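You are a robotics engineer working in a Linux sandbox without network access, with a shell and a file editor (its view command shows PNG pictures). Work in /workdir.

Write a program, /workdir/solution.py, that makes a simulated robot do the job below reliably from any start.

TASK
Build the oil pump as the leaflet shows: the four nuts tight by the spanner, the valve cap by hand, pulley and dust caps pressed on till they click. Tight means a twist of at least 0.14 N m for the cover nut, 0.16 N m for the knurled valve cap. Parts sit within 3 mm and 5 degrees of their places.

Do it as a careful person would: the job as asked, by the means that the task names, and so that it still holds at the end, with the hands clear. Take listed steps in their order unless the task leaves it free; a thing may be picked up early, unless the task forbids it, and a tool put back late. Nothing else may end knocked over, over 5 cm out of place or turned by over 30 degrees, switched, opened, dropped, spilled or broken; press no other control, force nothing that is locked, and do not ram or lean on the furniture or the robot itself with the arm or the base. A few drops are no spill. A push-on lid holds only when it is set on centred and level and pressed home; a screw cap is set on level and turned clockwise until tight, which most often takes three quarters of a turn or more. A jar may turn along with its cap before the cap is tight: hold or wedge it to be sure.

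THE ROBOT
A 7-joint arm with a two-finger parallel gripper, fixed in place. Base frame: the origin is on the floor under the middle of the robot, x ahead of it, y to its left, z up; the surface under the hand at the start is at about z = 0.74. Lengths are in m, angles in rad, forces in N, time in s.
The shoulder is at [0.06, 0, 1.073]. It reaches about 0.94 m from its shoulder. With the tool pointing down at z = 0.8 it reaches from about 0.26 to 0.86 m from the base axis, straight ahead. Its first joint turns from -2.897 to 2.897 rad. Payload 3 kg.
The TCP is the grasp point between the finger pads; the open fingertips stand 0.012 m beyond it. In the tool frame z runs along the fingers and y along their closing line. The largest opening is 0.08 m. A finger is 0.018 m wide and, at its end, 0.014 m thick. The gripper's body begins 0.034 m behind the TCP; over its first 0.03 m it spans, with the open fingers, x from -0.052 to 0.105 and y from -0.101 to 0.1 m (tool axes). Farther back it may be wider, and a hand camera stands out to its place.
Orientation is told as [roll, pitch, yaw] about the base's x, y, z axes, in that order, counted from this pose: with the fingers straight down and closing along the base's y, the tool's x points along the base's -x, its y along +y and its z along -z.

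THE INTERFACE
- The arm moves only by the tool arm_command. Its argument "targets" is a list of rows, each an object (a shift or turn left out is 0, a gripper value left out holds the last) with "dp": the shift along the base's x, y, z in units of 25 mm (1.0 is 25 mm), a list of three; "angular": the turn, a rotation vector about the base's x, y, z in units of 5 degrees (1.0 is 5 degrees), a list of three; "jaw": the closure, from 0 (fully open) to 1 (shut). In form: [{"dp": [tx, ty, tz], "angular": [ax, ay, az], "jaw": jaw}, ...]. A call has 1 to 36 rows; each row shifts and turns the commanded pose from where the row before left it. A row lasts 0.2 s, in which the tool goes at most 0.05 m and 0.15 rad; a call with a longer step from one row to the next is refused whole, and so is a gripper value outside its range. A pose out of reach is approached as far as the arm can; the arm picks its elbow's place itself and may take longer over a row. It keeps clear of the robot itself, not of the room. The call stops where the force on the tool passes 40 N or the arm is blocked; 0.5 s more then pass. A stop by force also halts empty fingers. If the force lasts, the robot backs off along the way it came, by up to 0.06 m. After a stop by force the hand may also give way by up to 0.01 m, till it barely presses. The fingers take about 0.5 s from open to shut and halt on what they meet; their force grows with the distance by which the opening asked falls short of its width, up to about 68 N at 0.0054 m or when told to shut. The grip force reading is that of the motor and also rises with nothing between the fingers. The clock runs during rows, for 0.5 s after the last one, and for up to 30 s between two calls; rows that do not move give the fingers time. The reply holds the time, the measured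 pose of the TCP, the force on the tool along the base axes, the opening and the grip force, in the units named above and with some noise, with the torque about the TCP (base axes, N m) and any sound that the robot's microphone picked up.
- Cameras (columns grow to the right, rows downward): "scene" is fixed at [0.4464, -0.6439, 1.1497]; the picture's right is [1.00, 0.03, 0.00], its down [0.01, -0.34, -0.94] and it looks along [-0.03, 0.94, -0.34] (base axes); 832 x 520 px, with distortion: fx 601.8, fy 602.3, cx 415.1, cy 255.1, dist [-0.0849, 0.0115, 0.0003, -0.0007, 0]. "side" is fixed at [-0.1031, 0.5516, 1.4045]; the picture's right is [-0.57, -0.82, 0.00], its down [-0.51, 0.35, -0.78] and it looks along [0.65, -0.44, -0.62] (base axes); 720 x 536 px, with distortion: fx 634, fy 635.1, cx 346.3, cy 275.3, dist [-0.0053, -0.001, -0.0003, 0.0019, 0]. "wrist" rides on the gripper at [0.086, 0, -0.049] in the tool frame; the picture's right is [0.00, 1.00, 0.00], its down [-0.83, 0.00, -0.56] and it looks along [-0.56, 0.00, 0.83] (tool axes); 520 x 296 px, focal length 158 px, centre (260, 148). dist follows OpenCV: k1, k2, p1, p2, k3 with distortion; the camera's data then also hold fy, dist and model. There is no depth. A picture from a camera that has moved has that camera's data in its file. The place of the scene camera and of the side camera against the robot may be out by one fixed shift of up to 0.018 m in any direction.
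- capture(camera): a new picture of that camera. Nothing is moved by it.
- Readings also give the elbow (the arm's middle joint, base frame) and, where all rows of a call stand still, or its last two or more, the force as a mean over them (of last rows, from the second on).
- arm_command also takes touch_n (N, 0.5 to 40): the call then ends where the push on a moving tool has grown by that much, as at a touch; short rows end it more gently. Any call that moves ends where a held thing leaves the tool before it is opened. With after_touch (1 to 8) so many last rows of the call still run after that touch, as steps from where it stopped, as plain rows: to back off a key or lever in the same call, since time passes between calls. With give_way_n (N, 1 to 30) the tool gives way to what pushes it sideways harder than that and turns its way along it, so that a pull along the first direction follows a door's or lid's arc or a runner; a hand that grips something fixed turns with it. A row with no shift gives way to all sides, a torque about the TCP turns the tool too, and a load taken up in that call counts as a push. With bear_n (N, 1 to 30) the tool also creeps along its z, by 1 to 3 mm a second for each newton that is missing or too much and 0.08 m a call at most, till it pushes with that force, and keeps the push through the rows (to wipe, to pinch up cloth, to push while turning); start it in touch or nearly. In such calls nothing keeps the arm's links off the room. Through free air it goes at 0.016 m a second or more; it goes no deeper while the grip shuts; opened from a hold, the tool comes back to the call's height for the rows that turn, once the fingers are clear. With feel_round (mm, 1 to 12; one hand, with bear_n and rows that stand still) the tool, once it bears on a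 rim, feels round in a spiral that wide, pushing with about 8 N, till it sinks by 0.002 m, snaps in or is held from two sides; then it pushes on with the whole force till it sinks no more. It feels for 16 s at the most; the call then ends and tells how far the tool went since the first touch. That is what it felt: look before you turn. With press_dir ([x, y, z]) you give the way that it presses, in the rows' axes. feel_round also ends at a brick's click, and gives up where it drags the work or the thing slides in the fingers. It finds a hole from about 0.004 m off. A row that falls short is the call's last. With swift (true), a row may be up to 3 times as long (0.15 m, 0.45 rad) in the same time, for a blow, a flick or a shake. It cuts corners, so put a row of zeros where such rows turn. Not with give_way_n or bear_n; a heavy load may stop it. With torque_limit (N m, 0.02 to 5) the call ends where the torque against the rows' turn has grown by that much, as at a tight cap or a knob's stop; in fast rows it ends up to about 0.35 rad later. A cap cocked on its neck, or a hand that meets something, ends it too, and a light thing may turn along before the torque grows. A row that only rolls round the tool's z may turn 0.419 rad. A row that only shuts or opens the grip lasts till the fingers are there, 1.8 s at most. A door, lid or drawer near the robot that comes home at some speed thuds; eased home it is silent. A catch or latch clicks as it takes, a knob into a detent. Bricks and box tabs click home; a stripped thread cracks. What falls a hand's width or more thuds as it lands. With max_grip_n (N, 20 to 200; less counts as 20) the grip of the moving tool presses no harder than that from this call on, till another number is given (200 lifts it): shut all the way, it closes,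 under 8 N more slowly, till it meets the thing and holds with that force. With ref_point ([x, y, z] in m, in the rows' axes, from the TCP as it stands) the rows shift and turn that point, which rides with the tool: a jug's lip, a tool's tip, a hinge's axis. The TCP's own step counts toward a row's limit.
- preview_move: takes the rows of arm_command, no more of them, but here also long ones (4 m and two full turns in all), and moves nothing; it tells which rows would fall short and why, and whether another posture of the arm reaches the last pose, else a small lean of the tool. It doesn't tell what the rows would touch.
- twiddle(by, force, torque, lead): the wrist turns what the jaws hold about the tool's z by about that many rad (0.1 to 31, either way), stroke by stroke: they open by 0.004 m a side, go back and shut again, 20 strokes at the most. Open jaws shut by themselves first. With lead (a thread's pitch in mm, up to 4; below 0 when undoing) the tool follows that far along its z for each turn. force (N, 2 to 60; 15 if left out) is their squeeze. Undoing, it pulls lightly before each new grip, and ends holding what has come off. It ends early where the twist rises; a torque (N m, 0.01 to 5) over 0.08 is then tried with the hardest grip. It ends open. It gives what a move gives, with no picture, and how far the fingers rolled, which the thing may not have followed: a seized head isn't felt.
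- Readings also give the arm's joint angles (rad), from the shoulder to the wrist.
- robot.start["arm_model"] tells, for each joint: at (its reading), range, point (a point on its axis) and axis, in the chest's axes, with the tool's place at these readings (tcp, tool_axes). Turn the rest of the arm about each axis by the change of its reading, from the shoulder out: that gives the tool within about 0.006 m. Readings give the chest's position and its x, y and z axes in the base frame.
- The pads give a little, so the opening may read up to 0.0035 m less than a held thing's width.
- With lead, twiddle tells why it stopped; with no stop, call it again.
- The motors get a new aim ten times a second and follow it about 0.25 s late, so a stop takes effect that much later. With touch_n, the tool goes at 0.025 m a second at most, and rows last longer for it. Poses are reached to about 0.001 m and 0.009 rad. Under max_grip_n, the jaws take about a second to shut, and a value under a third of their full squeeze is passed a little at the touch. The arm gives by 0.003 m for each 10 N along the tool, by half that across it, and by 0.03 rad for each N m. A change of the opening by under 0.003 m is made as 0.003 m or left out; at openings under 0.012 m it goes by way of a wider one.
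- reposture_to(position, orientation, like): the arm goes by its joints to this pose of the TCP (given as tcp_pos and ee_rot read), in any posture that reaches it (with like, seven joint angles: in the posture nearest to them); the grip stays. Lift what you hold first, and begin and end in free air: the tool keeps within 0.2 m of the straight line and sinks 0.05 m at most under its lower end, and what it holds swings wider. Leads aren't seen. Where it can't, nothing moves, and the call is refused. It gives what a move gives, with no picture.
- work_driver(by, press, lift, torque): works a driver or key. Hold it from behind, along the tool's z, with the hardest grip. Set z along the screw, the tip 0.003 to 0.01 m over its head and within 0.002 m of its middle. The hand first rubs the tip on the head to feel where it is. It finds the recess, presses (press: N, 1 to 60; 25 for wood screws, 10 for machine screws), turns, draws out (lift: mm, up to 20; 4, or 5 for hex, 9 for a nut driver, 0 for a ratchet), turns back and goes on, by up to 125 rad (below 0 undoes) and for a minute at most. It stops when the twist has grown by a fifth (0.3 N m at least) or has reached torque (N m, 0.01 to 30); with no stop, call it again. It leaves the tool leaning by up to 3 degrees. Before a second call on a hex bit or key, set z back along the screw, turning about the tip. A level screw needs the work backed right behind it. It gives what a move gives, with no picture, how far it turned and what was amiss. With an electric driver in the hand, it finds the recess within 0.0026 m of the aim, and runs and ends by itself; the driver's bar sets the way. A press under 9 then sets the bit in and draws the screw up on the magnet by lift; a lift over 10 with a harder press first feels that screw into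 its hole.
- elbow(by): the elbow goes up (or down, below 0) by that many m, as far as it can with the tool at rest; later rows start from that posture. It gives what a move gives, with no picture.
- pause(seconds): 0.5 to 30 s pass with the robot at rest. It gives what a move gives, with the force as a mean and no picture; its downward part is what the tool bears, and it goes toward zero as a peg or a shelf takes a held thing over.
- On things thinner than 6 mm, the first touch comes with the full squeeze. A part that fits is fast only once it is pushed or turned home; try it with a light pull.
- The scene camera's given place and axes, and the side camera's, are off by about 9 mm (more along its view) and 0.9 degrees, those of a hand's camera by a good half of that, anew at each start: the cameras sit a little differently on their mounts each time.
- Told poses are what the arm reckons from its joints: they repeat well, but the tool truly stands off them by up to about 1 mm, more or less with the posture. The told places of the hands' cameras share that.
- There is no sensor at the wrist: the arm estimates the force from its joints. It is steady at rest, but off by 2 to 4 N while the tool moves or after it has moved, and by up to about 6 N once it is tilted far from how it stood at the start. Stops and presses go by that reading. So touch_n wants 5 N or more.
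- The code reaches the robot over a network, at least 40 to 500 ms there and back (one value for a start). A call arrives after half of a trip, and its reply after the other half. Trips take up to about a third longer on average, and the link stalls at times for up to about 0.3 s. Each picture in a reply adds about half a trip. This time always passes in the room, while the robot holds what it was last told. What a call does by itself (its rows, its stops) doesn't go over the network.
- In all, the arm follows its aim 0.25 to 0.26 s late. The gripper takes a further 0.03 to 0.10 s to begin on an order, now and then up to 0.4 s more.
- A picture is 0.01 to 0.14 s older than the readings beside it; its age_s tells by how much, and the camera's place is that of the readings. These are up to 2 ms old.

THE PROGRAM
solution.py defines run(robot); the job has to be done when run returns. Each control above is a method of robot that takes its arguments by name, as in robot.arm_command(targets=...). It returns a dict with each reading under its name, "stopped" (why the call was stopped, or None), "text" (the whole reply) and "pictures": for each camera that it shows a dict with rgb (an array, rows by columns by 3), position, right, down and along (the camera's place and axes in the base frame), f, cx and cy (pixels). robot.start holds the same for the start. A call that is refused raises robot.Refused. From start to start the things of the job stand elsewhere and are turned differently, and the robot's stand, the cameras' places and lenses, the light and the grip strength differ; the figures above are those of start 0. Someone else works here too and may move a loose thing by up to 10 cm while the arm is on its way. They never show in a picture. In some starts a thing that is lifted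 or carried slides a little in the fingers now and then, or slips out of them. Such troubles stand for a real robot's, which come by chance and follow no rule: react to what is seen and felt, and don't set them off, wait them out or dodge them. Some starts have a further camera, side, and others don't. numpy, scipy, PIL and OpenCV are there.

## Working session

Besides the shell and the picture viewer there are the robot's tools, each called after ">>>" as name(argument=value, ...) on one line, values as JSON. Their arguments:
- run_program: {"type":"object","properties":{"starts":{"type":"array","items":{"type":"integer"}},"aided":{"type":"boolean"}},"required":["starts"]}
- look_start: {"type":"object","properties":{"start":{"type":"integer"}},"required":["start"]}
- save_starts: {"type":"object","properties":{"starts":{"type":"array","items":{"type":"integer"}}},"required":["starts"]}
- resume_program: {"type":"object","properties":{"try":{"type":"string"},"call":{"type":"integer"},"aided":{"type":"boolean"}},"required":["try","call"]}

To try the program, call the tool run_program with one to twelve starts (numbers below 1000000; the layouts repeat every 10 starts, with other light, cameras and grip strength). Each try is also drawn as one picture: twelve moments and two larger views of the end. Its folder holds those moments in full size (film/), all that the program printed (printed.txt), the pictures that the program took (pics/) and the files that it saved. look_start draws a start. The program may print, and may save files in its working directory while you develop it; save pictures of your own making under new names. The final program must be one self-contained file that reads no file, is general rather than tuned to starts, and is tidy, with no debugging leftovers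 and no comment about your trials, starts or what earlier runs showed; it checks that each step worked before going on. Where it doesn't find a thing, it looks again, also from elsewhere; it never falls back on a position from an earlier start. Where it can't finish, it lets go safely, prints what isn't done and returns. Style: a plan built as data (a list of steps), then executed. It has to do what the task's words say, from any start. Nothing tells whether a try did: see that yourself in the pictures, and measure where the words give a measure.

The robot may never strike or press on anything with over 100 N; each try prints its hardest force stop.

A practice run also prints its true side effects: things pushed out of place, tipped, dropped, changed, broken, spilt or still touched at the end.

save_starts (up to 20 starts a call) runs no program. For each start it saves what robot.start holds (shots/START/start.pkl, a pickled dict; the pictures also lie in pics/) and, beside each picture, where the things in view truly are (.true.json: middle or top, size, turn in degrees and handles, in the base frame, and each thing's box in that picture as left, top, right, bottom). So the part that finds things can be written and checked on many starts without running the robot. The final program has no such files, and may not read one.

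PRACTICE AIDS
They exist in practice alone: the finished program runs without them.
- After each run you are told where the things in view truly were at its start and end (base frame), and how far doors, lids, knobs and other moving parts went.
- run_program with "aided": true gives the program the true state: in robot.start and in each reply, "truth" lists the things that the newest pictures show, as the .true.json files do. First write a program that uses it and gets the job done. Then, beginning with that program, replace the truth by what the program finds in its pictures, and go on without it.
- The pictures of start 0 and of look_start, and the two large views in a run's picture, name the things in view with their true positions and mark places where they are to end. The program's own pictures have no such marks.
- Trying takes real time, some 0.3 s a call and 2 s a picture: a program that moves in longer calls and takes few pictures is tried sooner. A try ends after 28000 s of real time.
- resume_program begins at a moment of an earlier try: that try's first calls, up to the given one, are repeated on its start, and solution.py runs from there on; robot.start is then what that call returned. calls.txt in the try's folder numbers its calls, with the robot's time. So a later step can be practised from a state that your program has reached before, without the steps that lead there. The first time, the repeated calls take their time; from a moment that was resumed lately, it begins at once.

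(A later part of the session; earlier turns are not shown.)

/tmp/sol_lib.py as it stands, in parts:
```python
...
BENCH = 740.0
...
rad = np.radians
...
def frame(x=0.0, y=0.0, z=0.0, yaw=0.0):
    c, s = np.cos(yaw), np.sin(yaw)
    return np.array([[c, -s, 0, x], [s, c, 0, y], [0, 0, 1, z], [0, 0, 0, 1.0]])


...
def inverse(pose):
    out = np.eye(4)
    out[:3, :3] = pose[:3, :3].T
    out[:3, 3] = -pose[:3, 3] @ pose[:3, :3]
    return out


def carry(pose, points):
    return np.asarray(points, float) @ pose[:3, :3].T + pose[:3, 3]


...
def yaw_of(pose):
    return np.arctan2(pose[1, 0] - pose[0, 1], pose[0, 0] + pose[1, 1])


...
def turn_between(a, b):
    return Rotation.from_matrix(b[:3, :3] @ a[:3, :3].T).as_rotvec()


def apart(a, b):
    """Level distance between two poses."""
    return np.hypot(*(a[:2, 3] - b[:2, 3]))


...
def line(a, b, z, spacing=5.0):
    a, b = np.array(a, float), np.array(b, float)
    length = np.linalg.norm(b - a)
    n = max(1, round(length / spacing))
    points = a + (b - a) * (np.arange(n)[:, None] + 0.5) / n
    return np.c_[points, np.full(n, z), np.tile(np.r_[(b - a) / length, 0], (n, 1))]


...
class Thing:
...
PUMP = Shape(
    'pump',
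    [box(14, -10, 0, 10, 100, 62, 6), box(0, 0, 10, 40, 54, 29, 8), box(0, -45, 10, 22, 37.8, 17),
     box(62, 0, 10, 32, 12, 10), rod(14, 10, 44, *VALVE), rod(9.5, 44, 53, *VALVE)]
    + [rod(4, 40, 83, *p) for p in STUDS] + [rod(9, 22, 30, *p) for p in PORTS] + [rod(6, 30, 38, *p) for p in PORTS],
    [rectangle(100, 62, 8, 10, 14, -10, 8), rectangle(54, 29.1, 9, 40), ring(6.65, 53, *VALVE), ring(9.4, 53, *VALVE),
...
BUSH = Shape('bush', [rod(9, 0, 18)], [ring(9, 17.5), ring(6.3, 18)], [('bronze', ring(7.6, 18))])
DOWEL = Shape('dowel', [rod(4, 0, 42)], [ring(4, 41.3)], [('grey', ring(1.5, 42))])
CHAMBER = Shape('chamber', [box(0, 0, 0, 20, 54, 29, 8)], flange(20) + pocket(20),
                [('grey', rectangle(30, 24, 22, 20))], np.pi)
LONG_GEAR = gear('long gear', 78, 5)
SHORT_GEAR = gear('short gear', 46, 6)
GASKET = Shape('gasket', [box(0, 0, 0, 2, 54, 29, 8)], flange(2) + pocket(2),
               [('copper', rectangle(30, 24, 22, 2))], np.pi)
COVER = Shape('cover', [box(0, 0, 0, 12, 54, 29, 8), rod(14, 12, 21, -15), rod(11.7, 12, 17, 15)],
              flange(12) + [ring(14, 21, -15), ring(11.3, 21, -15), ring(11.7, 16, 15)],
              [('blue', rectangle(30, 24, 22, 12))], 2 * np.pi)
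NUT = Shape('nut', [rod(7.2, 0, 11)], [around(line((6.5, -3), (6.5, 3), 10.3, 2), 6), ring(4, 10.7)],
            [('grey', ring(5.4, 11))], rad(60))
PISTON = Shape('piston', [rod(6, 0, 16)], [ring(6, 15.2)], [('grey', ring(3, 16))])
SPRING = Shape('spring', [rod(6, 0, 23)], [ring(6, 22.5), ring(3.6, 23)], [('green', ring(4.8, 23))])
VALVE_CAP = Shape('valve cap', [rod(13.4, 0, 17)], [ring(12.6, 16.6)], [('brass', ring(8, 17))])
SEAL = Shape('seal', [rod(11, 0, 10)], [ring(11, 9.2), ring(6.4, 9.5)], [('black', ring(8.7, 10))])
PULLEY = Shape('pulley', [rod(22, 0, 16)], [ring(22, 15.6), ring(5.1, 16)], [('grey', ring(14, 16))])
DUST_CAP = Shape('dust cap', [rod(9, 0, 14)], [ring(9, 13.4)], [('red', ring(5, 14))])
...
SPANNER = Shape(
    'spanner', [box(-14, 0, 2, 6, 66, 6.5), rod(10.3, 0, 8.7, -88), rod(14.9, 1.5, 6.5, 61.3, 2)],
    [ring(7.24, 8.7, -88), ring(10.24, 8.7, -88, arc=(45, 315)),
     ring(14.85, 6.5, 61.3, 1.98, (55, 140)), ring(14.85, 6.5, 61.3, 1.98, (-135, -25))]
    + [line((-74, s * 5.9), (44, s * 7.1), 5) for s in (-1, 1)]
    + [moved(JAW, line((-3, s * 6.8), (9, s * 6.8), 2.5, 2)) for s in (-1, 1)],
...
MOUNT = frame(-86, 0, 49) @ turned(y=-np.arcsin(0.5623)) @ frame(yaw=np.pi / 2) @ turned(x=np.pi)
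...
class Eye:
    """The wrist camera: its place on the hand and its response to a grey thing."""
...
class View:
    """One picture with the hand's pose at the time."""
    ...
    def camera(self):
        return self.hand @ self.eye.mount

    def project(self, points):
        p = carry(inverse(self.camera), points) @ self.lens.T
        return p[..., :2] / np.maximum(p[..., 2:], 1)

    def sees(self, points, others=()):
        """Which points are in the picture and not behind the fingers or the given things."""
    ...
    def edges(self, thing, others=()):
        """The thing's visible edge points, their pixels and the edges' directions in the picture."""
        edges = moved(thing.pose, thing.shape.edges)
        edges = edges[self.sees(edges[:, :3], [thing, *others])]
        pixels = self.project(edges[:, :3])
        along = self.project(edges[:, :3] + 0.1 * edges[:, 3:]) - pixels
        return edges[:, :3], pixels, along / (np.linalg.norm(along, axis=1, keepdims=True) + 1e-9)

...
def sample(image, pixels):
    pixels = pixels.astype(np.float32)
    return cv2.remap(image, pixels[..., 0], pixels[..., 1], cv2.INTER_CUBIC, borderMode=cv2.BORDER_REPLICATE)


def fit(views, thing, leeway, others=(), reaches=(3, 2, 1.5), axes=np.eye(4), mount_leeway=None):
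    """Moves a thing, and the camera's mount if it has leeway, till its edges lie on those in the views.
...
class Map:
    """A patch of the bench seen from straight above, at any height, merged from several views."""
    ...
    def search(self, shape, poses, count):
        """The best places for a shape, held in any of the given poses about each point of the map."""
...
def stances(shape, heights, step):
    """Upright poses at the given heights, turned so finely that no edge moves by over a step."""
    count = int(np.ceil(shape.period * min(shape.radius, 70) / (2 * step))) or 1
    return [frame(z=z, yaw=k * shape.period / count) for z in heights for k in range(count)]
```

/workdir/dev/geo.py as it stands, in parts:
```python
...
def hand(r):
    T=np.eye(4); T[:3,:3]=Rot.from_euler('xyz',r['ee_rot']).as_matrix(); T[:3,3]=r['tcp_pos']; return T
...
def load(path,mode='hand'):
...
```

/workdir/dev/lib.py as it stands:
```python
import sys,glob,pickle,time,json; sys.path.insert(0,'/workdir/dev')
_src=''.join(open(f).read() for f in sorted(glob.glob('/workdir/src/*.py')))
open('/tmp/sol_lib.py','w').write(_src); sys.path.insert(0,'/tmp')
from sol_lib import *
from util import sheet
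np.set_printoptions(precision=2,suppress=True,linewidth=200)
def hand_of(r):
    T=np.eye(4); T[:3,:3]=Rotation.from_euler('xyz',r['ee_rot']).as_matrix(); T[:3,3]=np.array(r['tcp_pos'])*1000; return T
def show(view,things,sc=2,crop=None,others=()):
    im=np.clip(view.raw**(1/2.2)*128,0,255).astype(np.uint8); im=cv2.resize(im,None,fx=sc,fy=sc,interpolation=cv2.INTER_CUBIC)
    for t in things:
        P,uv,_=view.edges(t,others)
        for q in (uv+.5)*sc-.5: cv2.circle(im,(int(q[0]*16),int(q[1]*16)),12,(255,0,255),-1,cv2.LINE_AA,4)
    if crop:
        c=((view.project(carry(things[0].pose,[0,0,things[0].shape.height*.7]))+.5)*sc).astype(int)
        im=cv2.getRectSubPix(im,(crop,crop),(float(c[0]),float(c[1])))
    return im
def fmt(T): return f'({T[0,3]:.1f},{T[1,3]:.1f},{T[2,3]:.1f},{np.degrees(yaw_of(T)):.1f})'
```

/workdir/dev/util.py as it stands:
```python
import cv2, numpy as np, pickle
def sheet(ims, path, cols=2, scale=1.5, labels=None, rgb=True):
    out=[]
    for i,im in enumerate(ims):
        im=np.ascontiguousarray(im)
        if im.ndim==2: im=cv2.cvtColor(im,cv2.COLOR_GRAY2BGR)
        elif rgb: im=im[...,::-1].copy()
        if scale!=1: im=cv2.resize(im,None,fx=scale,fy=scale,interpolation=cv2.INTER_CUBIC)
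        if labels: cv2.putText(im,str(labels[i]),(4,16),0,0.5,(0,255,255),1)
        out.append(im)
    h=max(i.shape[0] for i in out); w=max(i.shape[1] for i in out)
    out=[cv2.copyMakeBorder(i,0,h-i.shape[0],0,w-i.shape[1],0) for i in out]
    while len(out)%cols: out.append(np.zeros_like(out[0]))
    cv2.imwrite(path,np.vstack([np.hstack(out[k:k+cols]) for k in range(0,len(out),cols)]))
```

```bash
cd /workdir; cat >> dev/lib.py <<'E'
NAMES={'bronze bush':'BUSH','dowel pin':'DOWEL','shaft seal':'SEAL','gear chamber':'CHAMBER','copper gasket':'GASKET','pump cover':'COVER','long-shaft gear':'LONG_GEAR','short-shaft gear':'SHORT_GEAR','valve piston':'PISTON','valve spring':'SPRING','cover nut':'NUT','valve cap':'VALVE_CAP','pulley':'PULLEY','dust cap':'DUST_CAP','spanner':'SPANNER'}
def shape_of(n):
    for k,v in NAMES.items():
        if k in n: return globals()[v]
def views_of(run,eye,first=0):
    L=pickle.load(open(run+'/rec.pkl','rb')); out=[]
    for i,(name,k,r) in enumerate(L):
        if 'tcp_pos' in r: last=r
        if 'png' in r and i>=first and name=='capture':
            v=View(eye,dict(r['lens'],rgb=cv2.imdecode(r['png'],1)),hand_of(last),last['gripper_width']*1000); v.truth=r.get('truth') or []; v.call=i; v.t=last['t']; out.append(v)
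    return out
def survey_of(s):
    run=f'runs/031_start{s}'; P,M,n=pickle.load(open(run+'/cal.pkl','rb')); eye=Eye(M)
    V=views_of(run,eye); T=[]
    for v in V:
        for t in v.truth:
            if not any(t['name']==u['name'] and np.allclose(t['centre'],u['centre'],atol=.003) for u in T): T.append(t)
    return Thing(PUMP,P),eye,[v for v in V if v.call<n],[v for v in V if v.call>=n],T
def thing_of(t):
    sh=shape_of(t['name'])
    if sh is None: return None
    c=np.array(t['centre'])*1000; z=t['foot_top_z'][0]*1000
    if t['tilt']>170: z=t['foot_top_z'][0]*1000
    return Thing(sh,frame(c[0],c[1],z,rad(t['yaw'])))
E
cat > dev/t8.py <<'E'
from lib import *
pump,eye,C,V,T=survey_of(10)
for t in T:
    if shape_of(t['name']) in (None,SPANNER,VALVE_CAP,PULLEY,DUST_CAP): print(t['name'],carry(inverse(pump.pose),np.array(t['centre'])*1000).round(),t['size'],t['yaw'],t['foot_top_z'])
ims=[]
for s in (10,12,18):
    pump,eye,C,V,T=survey_of(s)
    ims+=[show(C[i],[pump],2,480) for i in (-7,-5,-3,-1)]
sheet(ims,'v/a.png',4,1)
E
python3 dev/t8.py
```

```text
(no output)
```

View /workdir/v/a.png

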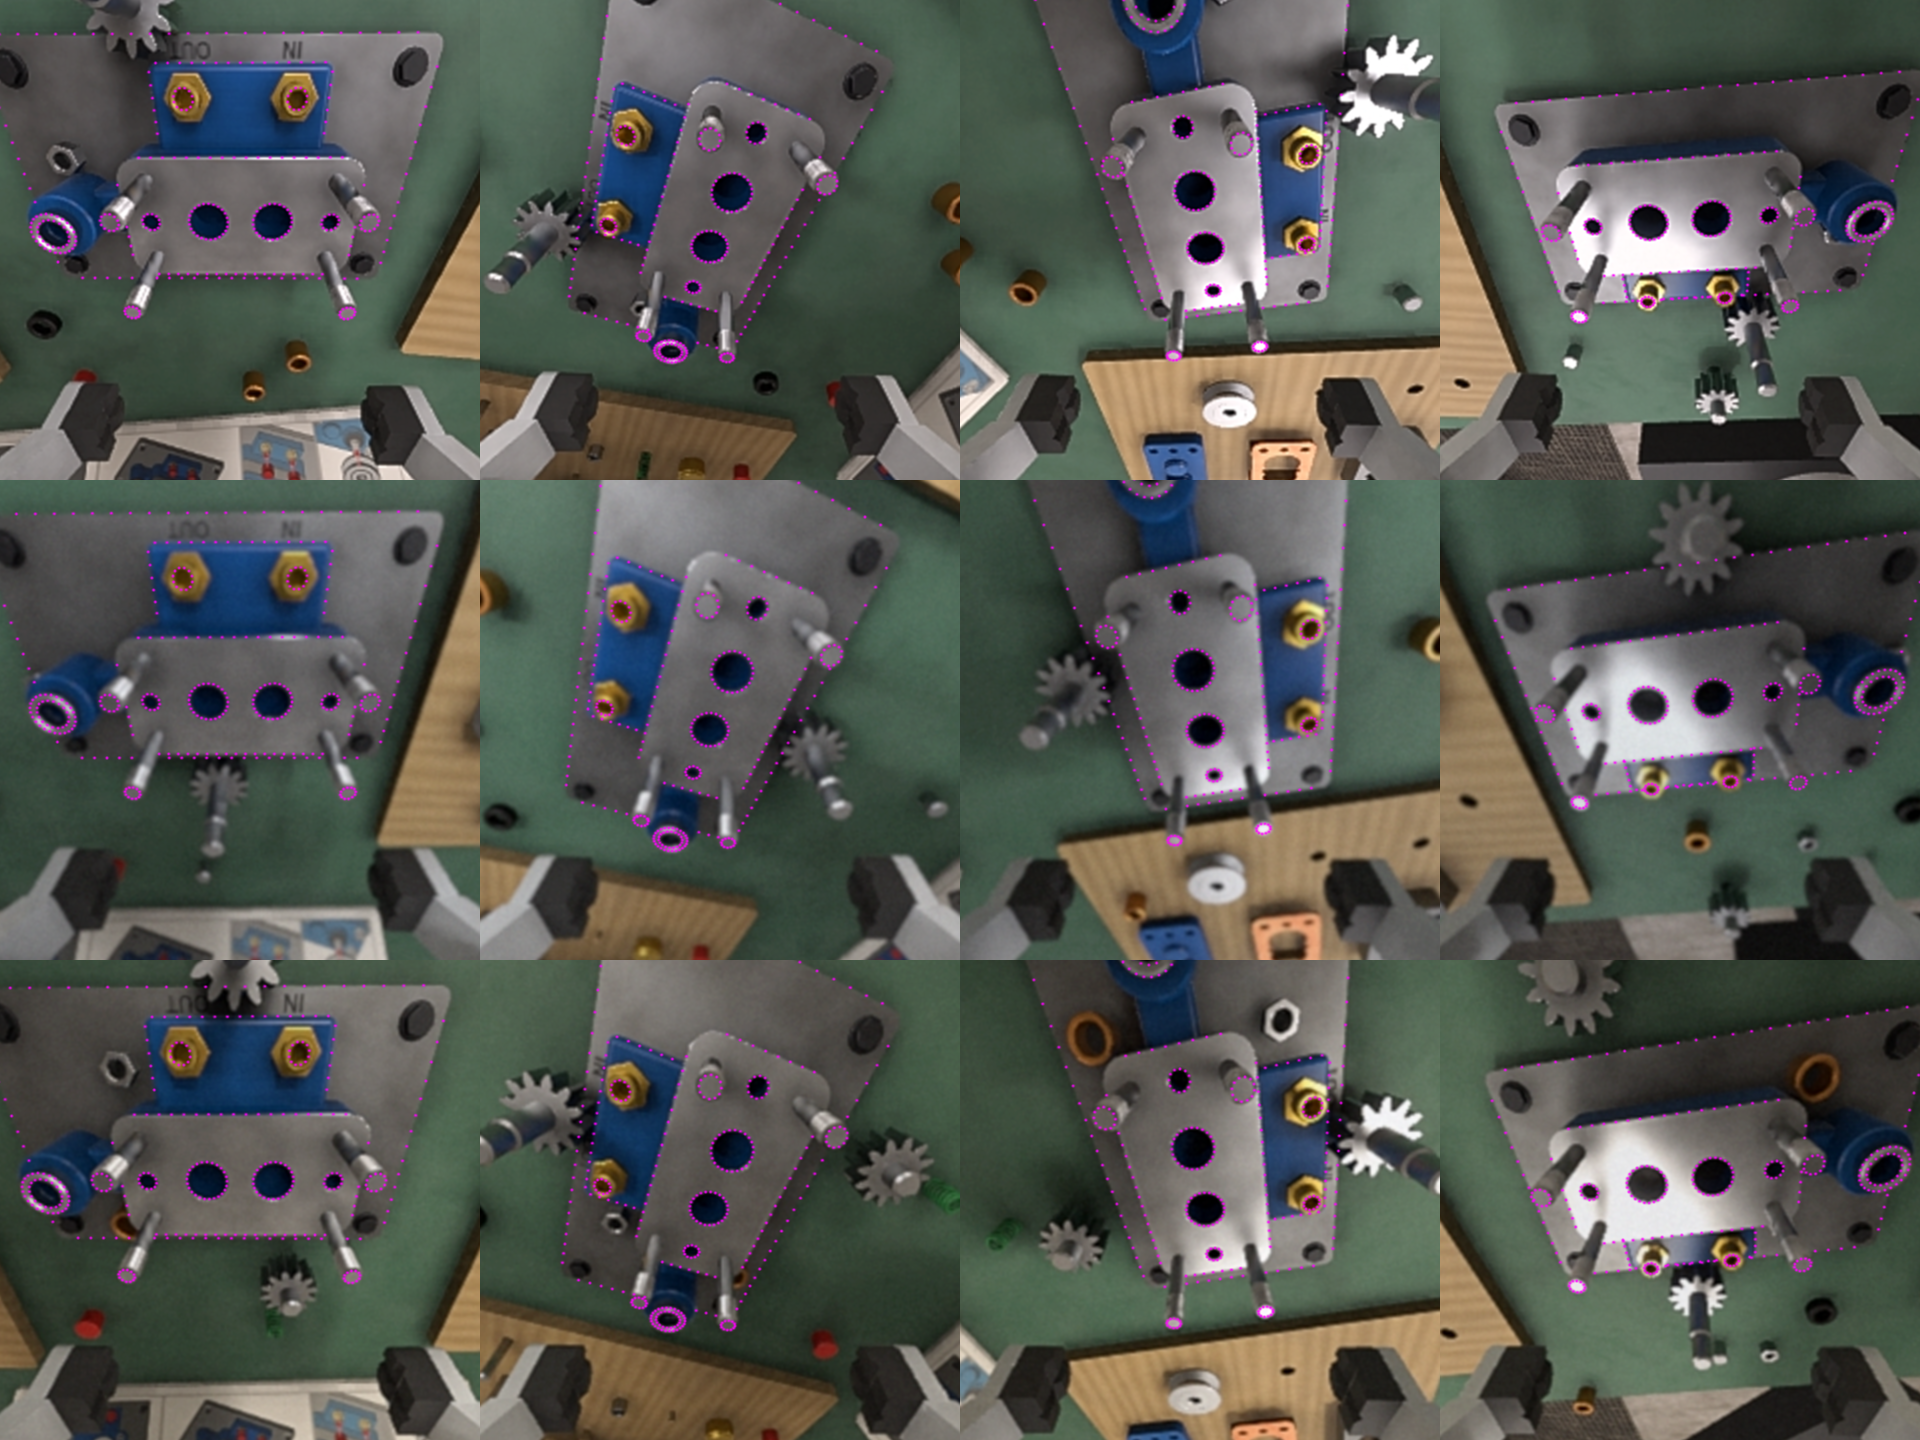

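```bash
cd /workdir; cat > dev/t9.py <<'E'
from lib import *
out={}
for s in range(10,20):
    pump,eye,C,V,T=survey_of(s); C=C[-7:]; y0=np.degrees(yaw_of(pump.pose))
    N=[v for v in V if apart(v.camera,pump.pose)<170 and pump.pose[:3,1]@(v.camera[:3,3]-pump.pose[:3,3])<40]
    C=[v for v in C if abs(v.hand[2,3]-865)<3]
    fit(C+N,pump,(5,5,0.05,0,0,.05),reaches=(4,3,2,1.5,1.5),mount_leeway=(6,6,6,.02,.02,.02))
    E=[]
    for t in T:
        th=thing_of(t)
        if th is None or 10<t['tilt']<170: continue
        p0=th.pose.copy(); W=[v for v in V if apart(v.camera,p0)<160]
        fit(W,th,(3,3,3,0,0,.1 if th.shape.period else 0),[pump]); E.append((th.shape.name,*(th.pose-p0)[:3,3],th.score))
    A=np.array([e[1:] for e in E]); print(s,len(N),f'{y0:.2f}',fmt(pump.pose),f'{pump.score:.2f}',(eye.mount-MOUNT)[:3,3],np.degrees(turn_between(MOUNT,eye.mount)),'err mean',A[:,:3].mean(0),'sd',A[:,:3].std(0))
    out[s]=E; pickle.dump((pump.pose,eye.mount,V[0].call),open(f'runs/031_start{s}/cal.pkl','wb'))
for n in sorted({e[0] for E in out.values() for e in E}):
    A=np.array([np.array(e[1:])-np.r_[np.median([f[1:3] for f in E],0),0,0] for E in out.values() for e in E if e[0]==n])
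    print(n,len(A),'xy rms',np.sqrt((A[:,:2]**2).mean()).round(2),'max',abs(A[:,:2]).max().round(1),'dz',np.median(A[:,2]).round(1),A[:,2].std().round(1),'score',np.percentile(A[:,3],[0,10,50]))
E
python3 dev/t9.py
```

```text
10 4 -88.33 (485.2,144.3,740.0,-89.9) 0.75 [-4.52 -0.12  3.59] [-0.65 -0.16  0.17] err mean [ 0.12  0.22 -0.42] sd [0.34 0.34 0.48]
11 4 -133.81 (621.4,-134.9,740.0,-135.0) 0.74 [ 1.99  0.15 -0.85] [ 0.14 -0.17 -0.17] err mean [-0.08  0.2  -0.42] sd [0.33 0.25 0.53]
12 4 -92.15 (534.6,244.3,740.0,-90.0) 0.72 [ 3.3  -0.09  3.03] [-0.24 -0.3  -0.29] err mean [-0.36  0.48 -0.22] sd [0.29 0.18 0.42]
13 4 -90.24 (585.4,243.8,740.0,-90.0) 0.75 [-2.13  2.4  -6.65] [ 0.21  0.2  -0.08] err mean [ 0.36 -0.1  -0.31] sd [0.41 0.31 0.59]
14 4 -44.35 (276.7,550.8,740.0,-45.1) 0.73 [-2.19  1.25  2.31] [-0.36  0.27  0.05] err mean [ 0.07  0.09 -0.39] sd [0.25 0.18 0.43]
15 5 -45.33 (241.6,587.0,740.0,-45.1) 0.76 [ 9.05  4.   -4.02] [ 0.47  0.38 -0.14] err mean [ 0.25  0.81 -0.57] sd [0.39 0.3  0.46]
16 4 -45.41 (381.8,515.3,740.0,-45.0) 0.78 [-4.83 -2.66  5.25] [ 0.28 -0.54 -0.12] err mean [-1.03 -0.08 -0.14] sd [0.42 0.29 0.43]
17 4 -46.54 (311.4,515.2,740.0,-45.0) 0.75 [ 6.78 -0.4  -5.36] [ 0.19  0.34 -0.08] err mean [-0.62 -0.24 -0.3 ] sd [0.36 0.4  0.46]
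18 4 -48.72 (241.2,515.2,740.0,-45.1) 0.70 [ 2.01 -1.4  -2.04] [-0.44  0.75 -0.35] err mean [-0.16 -0.11 -0.41] sd [0.49 0.4  0.51]
19 4 -89.70 (534.9,293.8,740.0,-90.1) 0.74 [ 1.97 -2.89 -0.55] [ 0.2   0.71 -0.52] err mean [-0.21  0.13 -0.42] sd [0.23 0.34 0.5 ]
bush 20 xy rms 0.38 max 1.1 dz -0.9 0.4 score [0.8  0.83 0.91]
chamber 10 xy rms 0.39 max 0.8 dz -0.1 0.1 score [0.73 0.77 0.85]
cover 10 xy rms 0.29 max 0.7 dz -0.1 0.2 score [0.86 0.86 0.87]
dowel 20 xy rms 0.4 max 0.9 dz -0.5 0.3 score [0.67 0.68 0.74]
gasket 10 xy rms 0.31 max 0.7 dz -0.5 0.1 score [0.81 0.81 0.83]
long gear 10 xy rms 0.34 max 0.6 dz -0.6 0.2 score [0.38 0.39 0.43]
nut 40 xy rms 0.32 max 0.7 dz 0.2 0.2 score [0.73 0.78 0.84]
piston 10 xy rms 0.34 max 1.0 dz -0.8 0.6 score [0.79 0.82 0.86]
seal 9 xy rms 0.37 max 0.8 dz -0.1 0.3 score [0.64 0.64 0.71]
short gear 10 xy rms 0.27 max 0.6 dz -0.6 0.3 score [0.32 0.35 0.41]
spring 10 xy rms 0.27 max 0.6 dz -0.6 0.2 score [0.56 0.6  0.74]
```

```bash
cd /workdir; cat > dev/t10.py <<'E'
from lib import *
KINDS=[(SPANNER,1,[24]),(CHAMBER,1,[0,14]),(GASKET,1,[26]),(COVER,1,[0,14]),(PULLEY,1,[0,10,14]),(LONG_GEAR,1,[0,4,10,14]),(SHORT_GEAR,1,[0,4,10,14]),(VALVE_CAP,1,[0,10,14]),(DUST_CAP,2,[0,10,14]),(BUSH,2,[0,10,14]),(SEAL,1,[0,10,14]),(SPRING,1,[0,10,14]),(NUT,4,[0,10,14]),(PISTON,1,[0,10,14]),(DOWEL,2,[4])]
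res={}
for s in range(10,20):
    pump,eye,C,V,T=survey_of(s); t0=time.time()
    W=V+C[-7:]
    fine=Map(W,pump.pose@frame(15,-10),410,220,1.0); coarse=Map(W,pump.pose@frame(15,-10),410,220,2.0)
    found=[]; txt=''
    for sh,n,H in KINDS:
        m=coarse if sh.radius>30 else fine
        c=m.search(sh,stances(sh,BENCH+np.array(H),m.step),n+3)
        for t in c:
            N=[v for v in W if apart(v.camera,t.pose)<170]
            fit(N,t,(2,2,2,0,0,.1 if sh.period else 0),[pump]+found)
        c.sort(key=lambda t:-t.score); found+=c[:n]
        txt+=f' {sh.name[:5]} {c[n-1].score:.2f}/{c[n].score:.2f}'
    bad=[t['name'] for t in T if not any(f.shape is shape_of(t['name']) and np.linalg.norm(f.pose[:2,3]-np.array(t['centre'][:2])*1000)<3 for f in found)]
    print(s,f'{time.time()-t0:.0f}s',txt,bad)
    res[s]=[(f.shape.name,f.pose) for f in found]
pickle.dump(res,open('/tmp/found.pkl','wb'))
E
python3 dev/t10.py
```

```text
10 14s  spann 0.78/0.43 chamb 0.77/0.52 gaske 0.81/0.16 cover 0.89/0.35 pulle 0.90/0.43 long  0.45/0.10 short 0.45/0.26 valve 0.73/0.34 dust  0.91/0.37 bush 0.91/0.65 seal 0.78/0.34 sprin 0.52/0.14 nut 0.75/0.60 pisto 0.85/0.59 dowel 0.74/0.72 ['dowel pin']
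11 13s  spann 0.79/0.46 chamb 0.79/0.55 gaske 0.81/0.17 cover 0.86/0.32 pulle 0.88/0.18 long  0.49/0.23 short 0.38/0.26 valve 0.63/0.31 dust  0.93/0.30 bush 0.86/0.62 seal 0.65/0.33 sprin 0.71/0.27 nut 0.78/0.59 pisto 0.84/0.63 dowel 0.69/0.56 []
12 13s  spann 0.84/0.46 chamb 0.85/0.53 gaske 0.85/0.20 cover 0.89/0.33 pulle 0.87/0.27 long  0.43/0.16 short 0.40/0.24 valve 0.63/0.25 dust  0.92/0.39 bush 0.85/0.50 seal 0.73/0.42 sprin 0.79/0.40 nut 0.63/0.57 pisto 0.85/0.70 dowel 0.70/0.58 ['cover nut']
13 12s  spann 0.84/0.45 chamb 0.85/0.50 gaske 0.84/0.18 cover 0.85/0.38 pulle 0.89/0.19 long  0.46/0.18 short 0.43/0.27 valve 0.69/0.31 dust  0.91/0.40 bush 0.77/0.66 seal 0.74/0.36 sprin 0.59/0.30 nut 0.84/0.60 pisto 0.83/0.64 dowel 0.74/0.62 []Traceback (most recent call last):
  File "/workdir/dev/t10.py", line 14, in <module>
    fit(N,t,(2,2,2,0,0,.1 if sh.period else 0),[pump]+found)
    ~~~^^^^^^^^^^^^^^^^^^^^^^^^^^^^^^^^^^^^^^^^^^^^^^^^^^^^^
  File "/tmp/sol_lib.py", line 338, in fit
    eye, total = views[0].eye, np.zeros(12)
                 ~~~~~^^^
IndexError: list index out of range
```

```bash
cd /workdir; sed -i 's/N=\[v for v in W if apart(v.camera,t.pose)<170\]/N=sorted(W,key=lambda v:apart(v.camera,t.pose))[:8]/' dev/t10.py; python3 dev/t10.py | tail -6
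cat > dev/t11.py <<'E'
from lib import *
res=pickle.load(open('/tmp/found.pkl','rb'))
SH={s.name:s for s in (LONG_GEAR,SHORT_GEAR,VALVE_CAP,SEAL,SPRING,DUST_CAP,PULLEY,NUT,BUSH,PISTON,DOWEL,COVER,SPANNER,GASKET,CHAMBER)}
Z={'long gear':33,'short gear':33,'cover':21,'spanner':6}
acc={}; col={}
for s in res:
    pump,eye,C,V,T=survey_of(s)
    gp=[]
    for v in C[-7:]:
        P=carry(pump.pose,PUMP.paint[1][1][:,:3]); u,w=v.project(P[v.sees(P,[pump])]).round().astype(int).T; gp.append(v.raw[w,u])
    gp=np.vstack(gp); gp=gp[gp.max(1)<3.5]; white=np.median(gp/gp[:,1:2],0); lev=np.median(gp[:,1])
    bench=np.median(np.vstack([v.raw[tuple(v.project(carry(pump.pose,[[x,y,0] for x in(-40,0,40,80) for y in (-100,-130)])).round().astype(int).T[::-1].clip(0,295))] for v in C[-7:-6]+V[20:22]]),0)
    print(s,'white',white,round(float(lev),2),'bench',bench,np.log(bench/bench[1]/white))
    for n,P in res[s]:
        sh=SH[n]; t=Thing(sh,P); R=sh.radius*1.25; g=np.linspace(-R,R,300); X,Y=np.meshgrid(g,-g)
        Q=carry(P,np.c_[X.ravel(),Y.ravel(),np.full(X.size,Z.get(n,sh.height))])
        for v in V:
            if apart(v.camera,P)<90 and v.sees(carry(P,sh.edges[:,:3]),[pump]).all():
                im=sample(v.raw/white/bench[1]*.3,v.project(Q).reshape(300,300,2)); acc.setdefault(n,[]).append(im)
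                pts=carry(P,sh.paint[0][1][:,:3]); u,w=v.project(pts).round().astype(int).T
                l=np.log(v.raw[w,u]/white/bench[1]*.3+.01); col.setdefault(n,[]).append(np.c_[l[:,0]-l[:,1],l[:,2]-l[:,1],l[:,1]])
ims=[]
for n,A in acc.items():
    sh=SH[n]; R=sh.radius*1.25; im=np.clip(np.median(A,0).clip(0)**(1/2.2)*200,0,255).astype(np.uint8); im=cv2.resize(im,None,fx=1.3,fy=1.3)
    for e in sh.edges:
        if abs(e[2]-Z.get(n,sh.height))<3: cv2.circle(im,(int((e[0]/R+1)*195*16-8),int((1-e[1]/R)*195*16-8)),20,(255,0,255),-1,cv2.LINE_AA,4)
    ims.append(im); c=np.vstack(col[n]); print(n,len(A),np.median(c,0),c.std(0))
sheet(ims,'v/a.png',5,1,list(acc))
E
python3 dev/t11.py
```

```text
14 13s  spann 0.81/0.44 chamb 0.84/0.18 gaske 0.83/0.20 cover 0.85/0.30 pulle 0.89/0.61 long  0.43/0.08 short 0.33/0.14 valve 0.68/0.29 dust  0.90/0.32 bush 0.92/0.49 seal 0.61/0.33 sprin 0.52/0.17 nut 0.75/0.72 pisto 0.85/0.71 dowel 0.73/0.64 []
15 14s  spann 0.82/0.43 chamb 0.85/0.50 gaske 0.81/0.19 cover 0.86/0.36 pulle 0.91/0.66 long  0.45/0.14 short 0.43/0.25 valve 0.76/0.30 dust  0.92/0.49 bush 0.82/0.67 seal 0.71/0.28 sprin 0.80/0.24 nut 0.81/0.61 pisto 0.86/0.58 dowel 0.75/0.60 []
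16 15s  spann 0.88/0.47 chamb 0.88/0.54 gaske 0.86/0.19 cover 0.87/0.33 pulle 0.92/0.19 long  0.49/0.22 short 0.40/0.27 valve 0.76/0.29 dust  0.93/0.35 bush 0.93/0.38 seal 0.40/0.36 sprin 0.72/0.16 nut 0.82/0.62 pisto 0.87/0.72 dowel 0.73/0.60 ['shaft seal']
17 13s  spann 0.85/0.44 chamb 0.88/0.53 gaske 0.83/0.17 cover 0.84/0.30 pulle 0.89/0.26 long  0.43/0.24 short 0.44/0.24 valve 0.63/0.15 dust  0.94/0.67 bush 0.75/0.49 seal 0.69/0.53 sprin 0.74/0.15 nut 0.83/0.42 pisto 0.84/0.83 dowel 0.72/0.51 []
18 13s  spann 0.69/0.37 chamb 0.73/0.50 gaske 0.84/0.18 cover 0.85/0.31 pulle 0.85/0.22 long  0.46/0.12 short 0.35/0.28 valve 0.64/0.37 dust  0.83/0.43 bush 0.88/0.68 seal 0.71/0.41 sprin 0.71/0.16 nut 0.71/0.60 pisto 0.81/0.62 dowel 0.65/0.48 []
19 11s  spann 0.84/0.49 chamb 0.79/0.13 gaske 0.83/0.19 cover 0.85/0.33 pulle 0.88/0.21 long  0.45/0.24 short 0.44/0.27 valve 0.61/0.27 dust  0.89/0.24 bush 0.80/0.49 seal 0.62/0.35 sprin 0.79/0.16 nut 0.80/0.58 pisto 0.86/0.73 dowel 0.75/0.65 []
10 white [1.12 1.   0.99] 0.76 bench [0.32 0.53 0.37] [-0.62  0.   -0.35]
11 white [1.04 1.   0.98] 0.85 bench [0.41 0.76 0.51] [-0.65  0.   -0.38]
12 white [1.03 1.   1.02] 0.59 bench [0.3  0.54 0.38] [-0.64  0.   -0.39]
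13 white [1.05 1.   1.02] 0.58 bench [0.25 0.5  0.34] [-0.73  0.   -0.41]
14 white [1.   1.   0.96] 0.78 bench [0.31 0.52 0.38] [-0.5   0.   -0.27]
15 white [1.11 1.   1.09] 0.92 bench [0.52 0.87 0.67] [-0.62  0.   -0.34]
16 white [0.98 1.   1.  ] 0.56 bench [0.2  0.39 0.27] [-0.67  0.   -0.39]
17 white [0.93 1.   1.08] 0.56 bench [0.14 0.23 0.19] [-0.4   0.   -0.28]
18 white [1.11 1.   0.88] 0.62 bench [0.24 0.42 0.25] [-0.67  0.   -0.38]
19 white [0.98 1.   1.04] 0.59 bench [0.24 0.51 0.36] [-0.71  0.   -0.4 ]
pulley 16 [-0.02  0.01 -0.24] [0.02 0.02 0.24]
long gear 7 [-0.02  0.02 -1.18] [0.12 0.11 0.59]
short gear 10 [-0.01  0.02 -1.06] [0.03 0.04 0.41]
dust cap 20 [ 2.91 -0.27 -2.7 ] [0.18 0.07 0.25]
bush 20 [ 0.76 -1.13 -1.04] [0.08 0.11 0.4 ]
seal 14 [ 0.02 -0.08 -3.37] [0.1  0.09 0.48]
spring 11 [-1.31 -0.94 -0.82] [0.21 0.14 0.44]
nut 48 [ 0.02 -0.03 -0.79] [0.06 0.08 0.66]
piston 8 [-0.01  0.01 -0.36] [0.03 0.04 0.47]
dowel 22 [ 0.01 -0.01 -0.9 ] [0.04 0.05 0.63]
gasket 11 [ 1.18 -1.11 -1.06] [0.36 0.17 0.51]
valve cap 9 [ 0.46 -1.76 -0.96] [0.04 0.07 0.47]
cover 4 [-1.93  1.25 -1.51] [0.21 0.06 0.37]
chamber 5 [ 0.01 -0.02 -1.3 ] [0.14 0.19 0.73]
```

View /workdir/v/a.png

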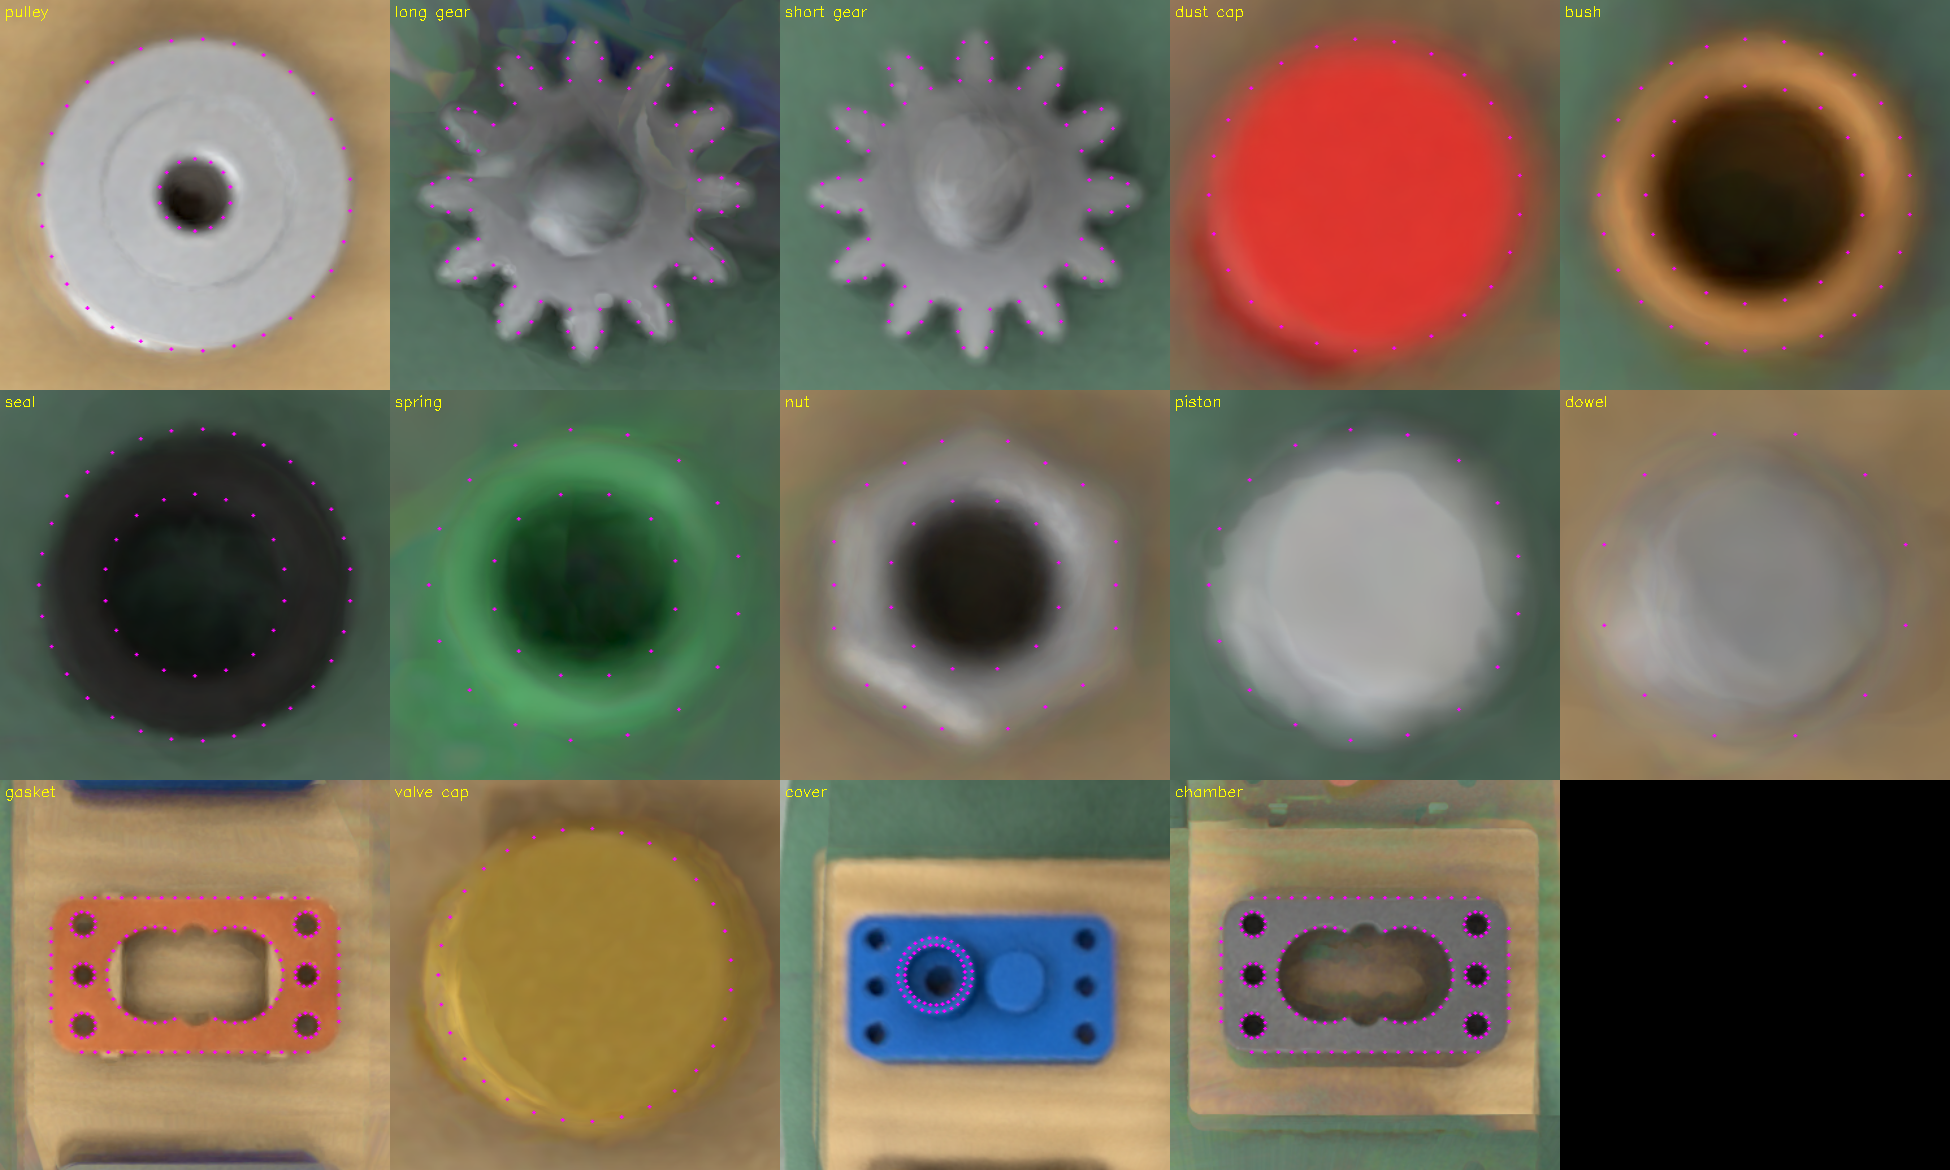

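```bash
cd /workdir; cat > dev/t12.py <<'E'
from lib import *
def cam(p):
    T=np.eye(4); T[:3,:3]=np.array([p['right'],p['down'],p['along']]).T; T[:3,3]=np.array(p['position'])*1000; return T
def pr(p,P):
    c=carry(inverse(cam(p)),P); K=np.array([[p['f'],0,p['cx']],[0,p.get('fy',p['f']),p['cy']],[0,0,1]])
    return cv2.projectPoints(c,np.zeros(3),np.zeros(3),K,np.array(p.get('dist',[0]*5),float))[0][:,0]
B=[(-22,22,-100,100,34,100),(26,52,-30,30,46,90),(-105,-66,-22,22,34,75)]
ims=[]
for s in range(20):
    d=pickle.load(open(f'shots/{s}/start.pkl','rb')); H=hand_of(d)
    for n in ('side','scene'):
        p=d['pictures'].get(n)
        if not p: continue
        c=pr(p,carry(H,[[-20,0,55]]))[0]; h,w=p['rgb'].shape[:2]; dist=np.linalg.norm(H[:3,3]-cam(p)[:3,3]); R=150*p['f']/dist
        if not(R*.6<c[0]<w-R*.6 and R*.4<c[1]<h-R*.5): continue
        sc=440/(2*R); M=np.array([[sc,0,220-c[0]*sc],[0,sc,190-c[1]*sc]]); im=cv2.warpAffine(p['rgb'],M,(440,380),flags=cv2.INTER_CUBIC)
        for b in B:
            P=np.array([(x,y,z) for x in b[:2] for y in b[2:4] for z in b[4:]],float); q=(pr(p,carry(H,P))*sc+M[:,2]).astype(int)
            for i in range(8):
                for k in(1,2,4):
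                    if not i&k: cv2.line(im,tuple(q[i].tolist()),tuple(q[i+k].tolist()),(255,0,255),1)
        ims.append((n,im))
print([n for n,_ in ims])
ims=[i for n,i in ims if n=='side'][:4]+[i for n,i in ims if n=='scene'][:4]
sheet(ims,'v/a.png',4,1)
E
python3 dev/t12.py
```

```text
['scene', 'scene', 'side', 'scene', 'side', 'side', 'scene', 'side', 'scene', 'side', 'scene', 'side', 'side', 'side', 'scene', 'side', 'scene', 'scene', 'scene', 'side', 'side', 'scene']
```

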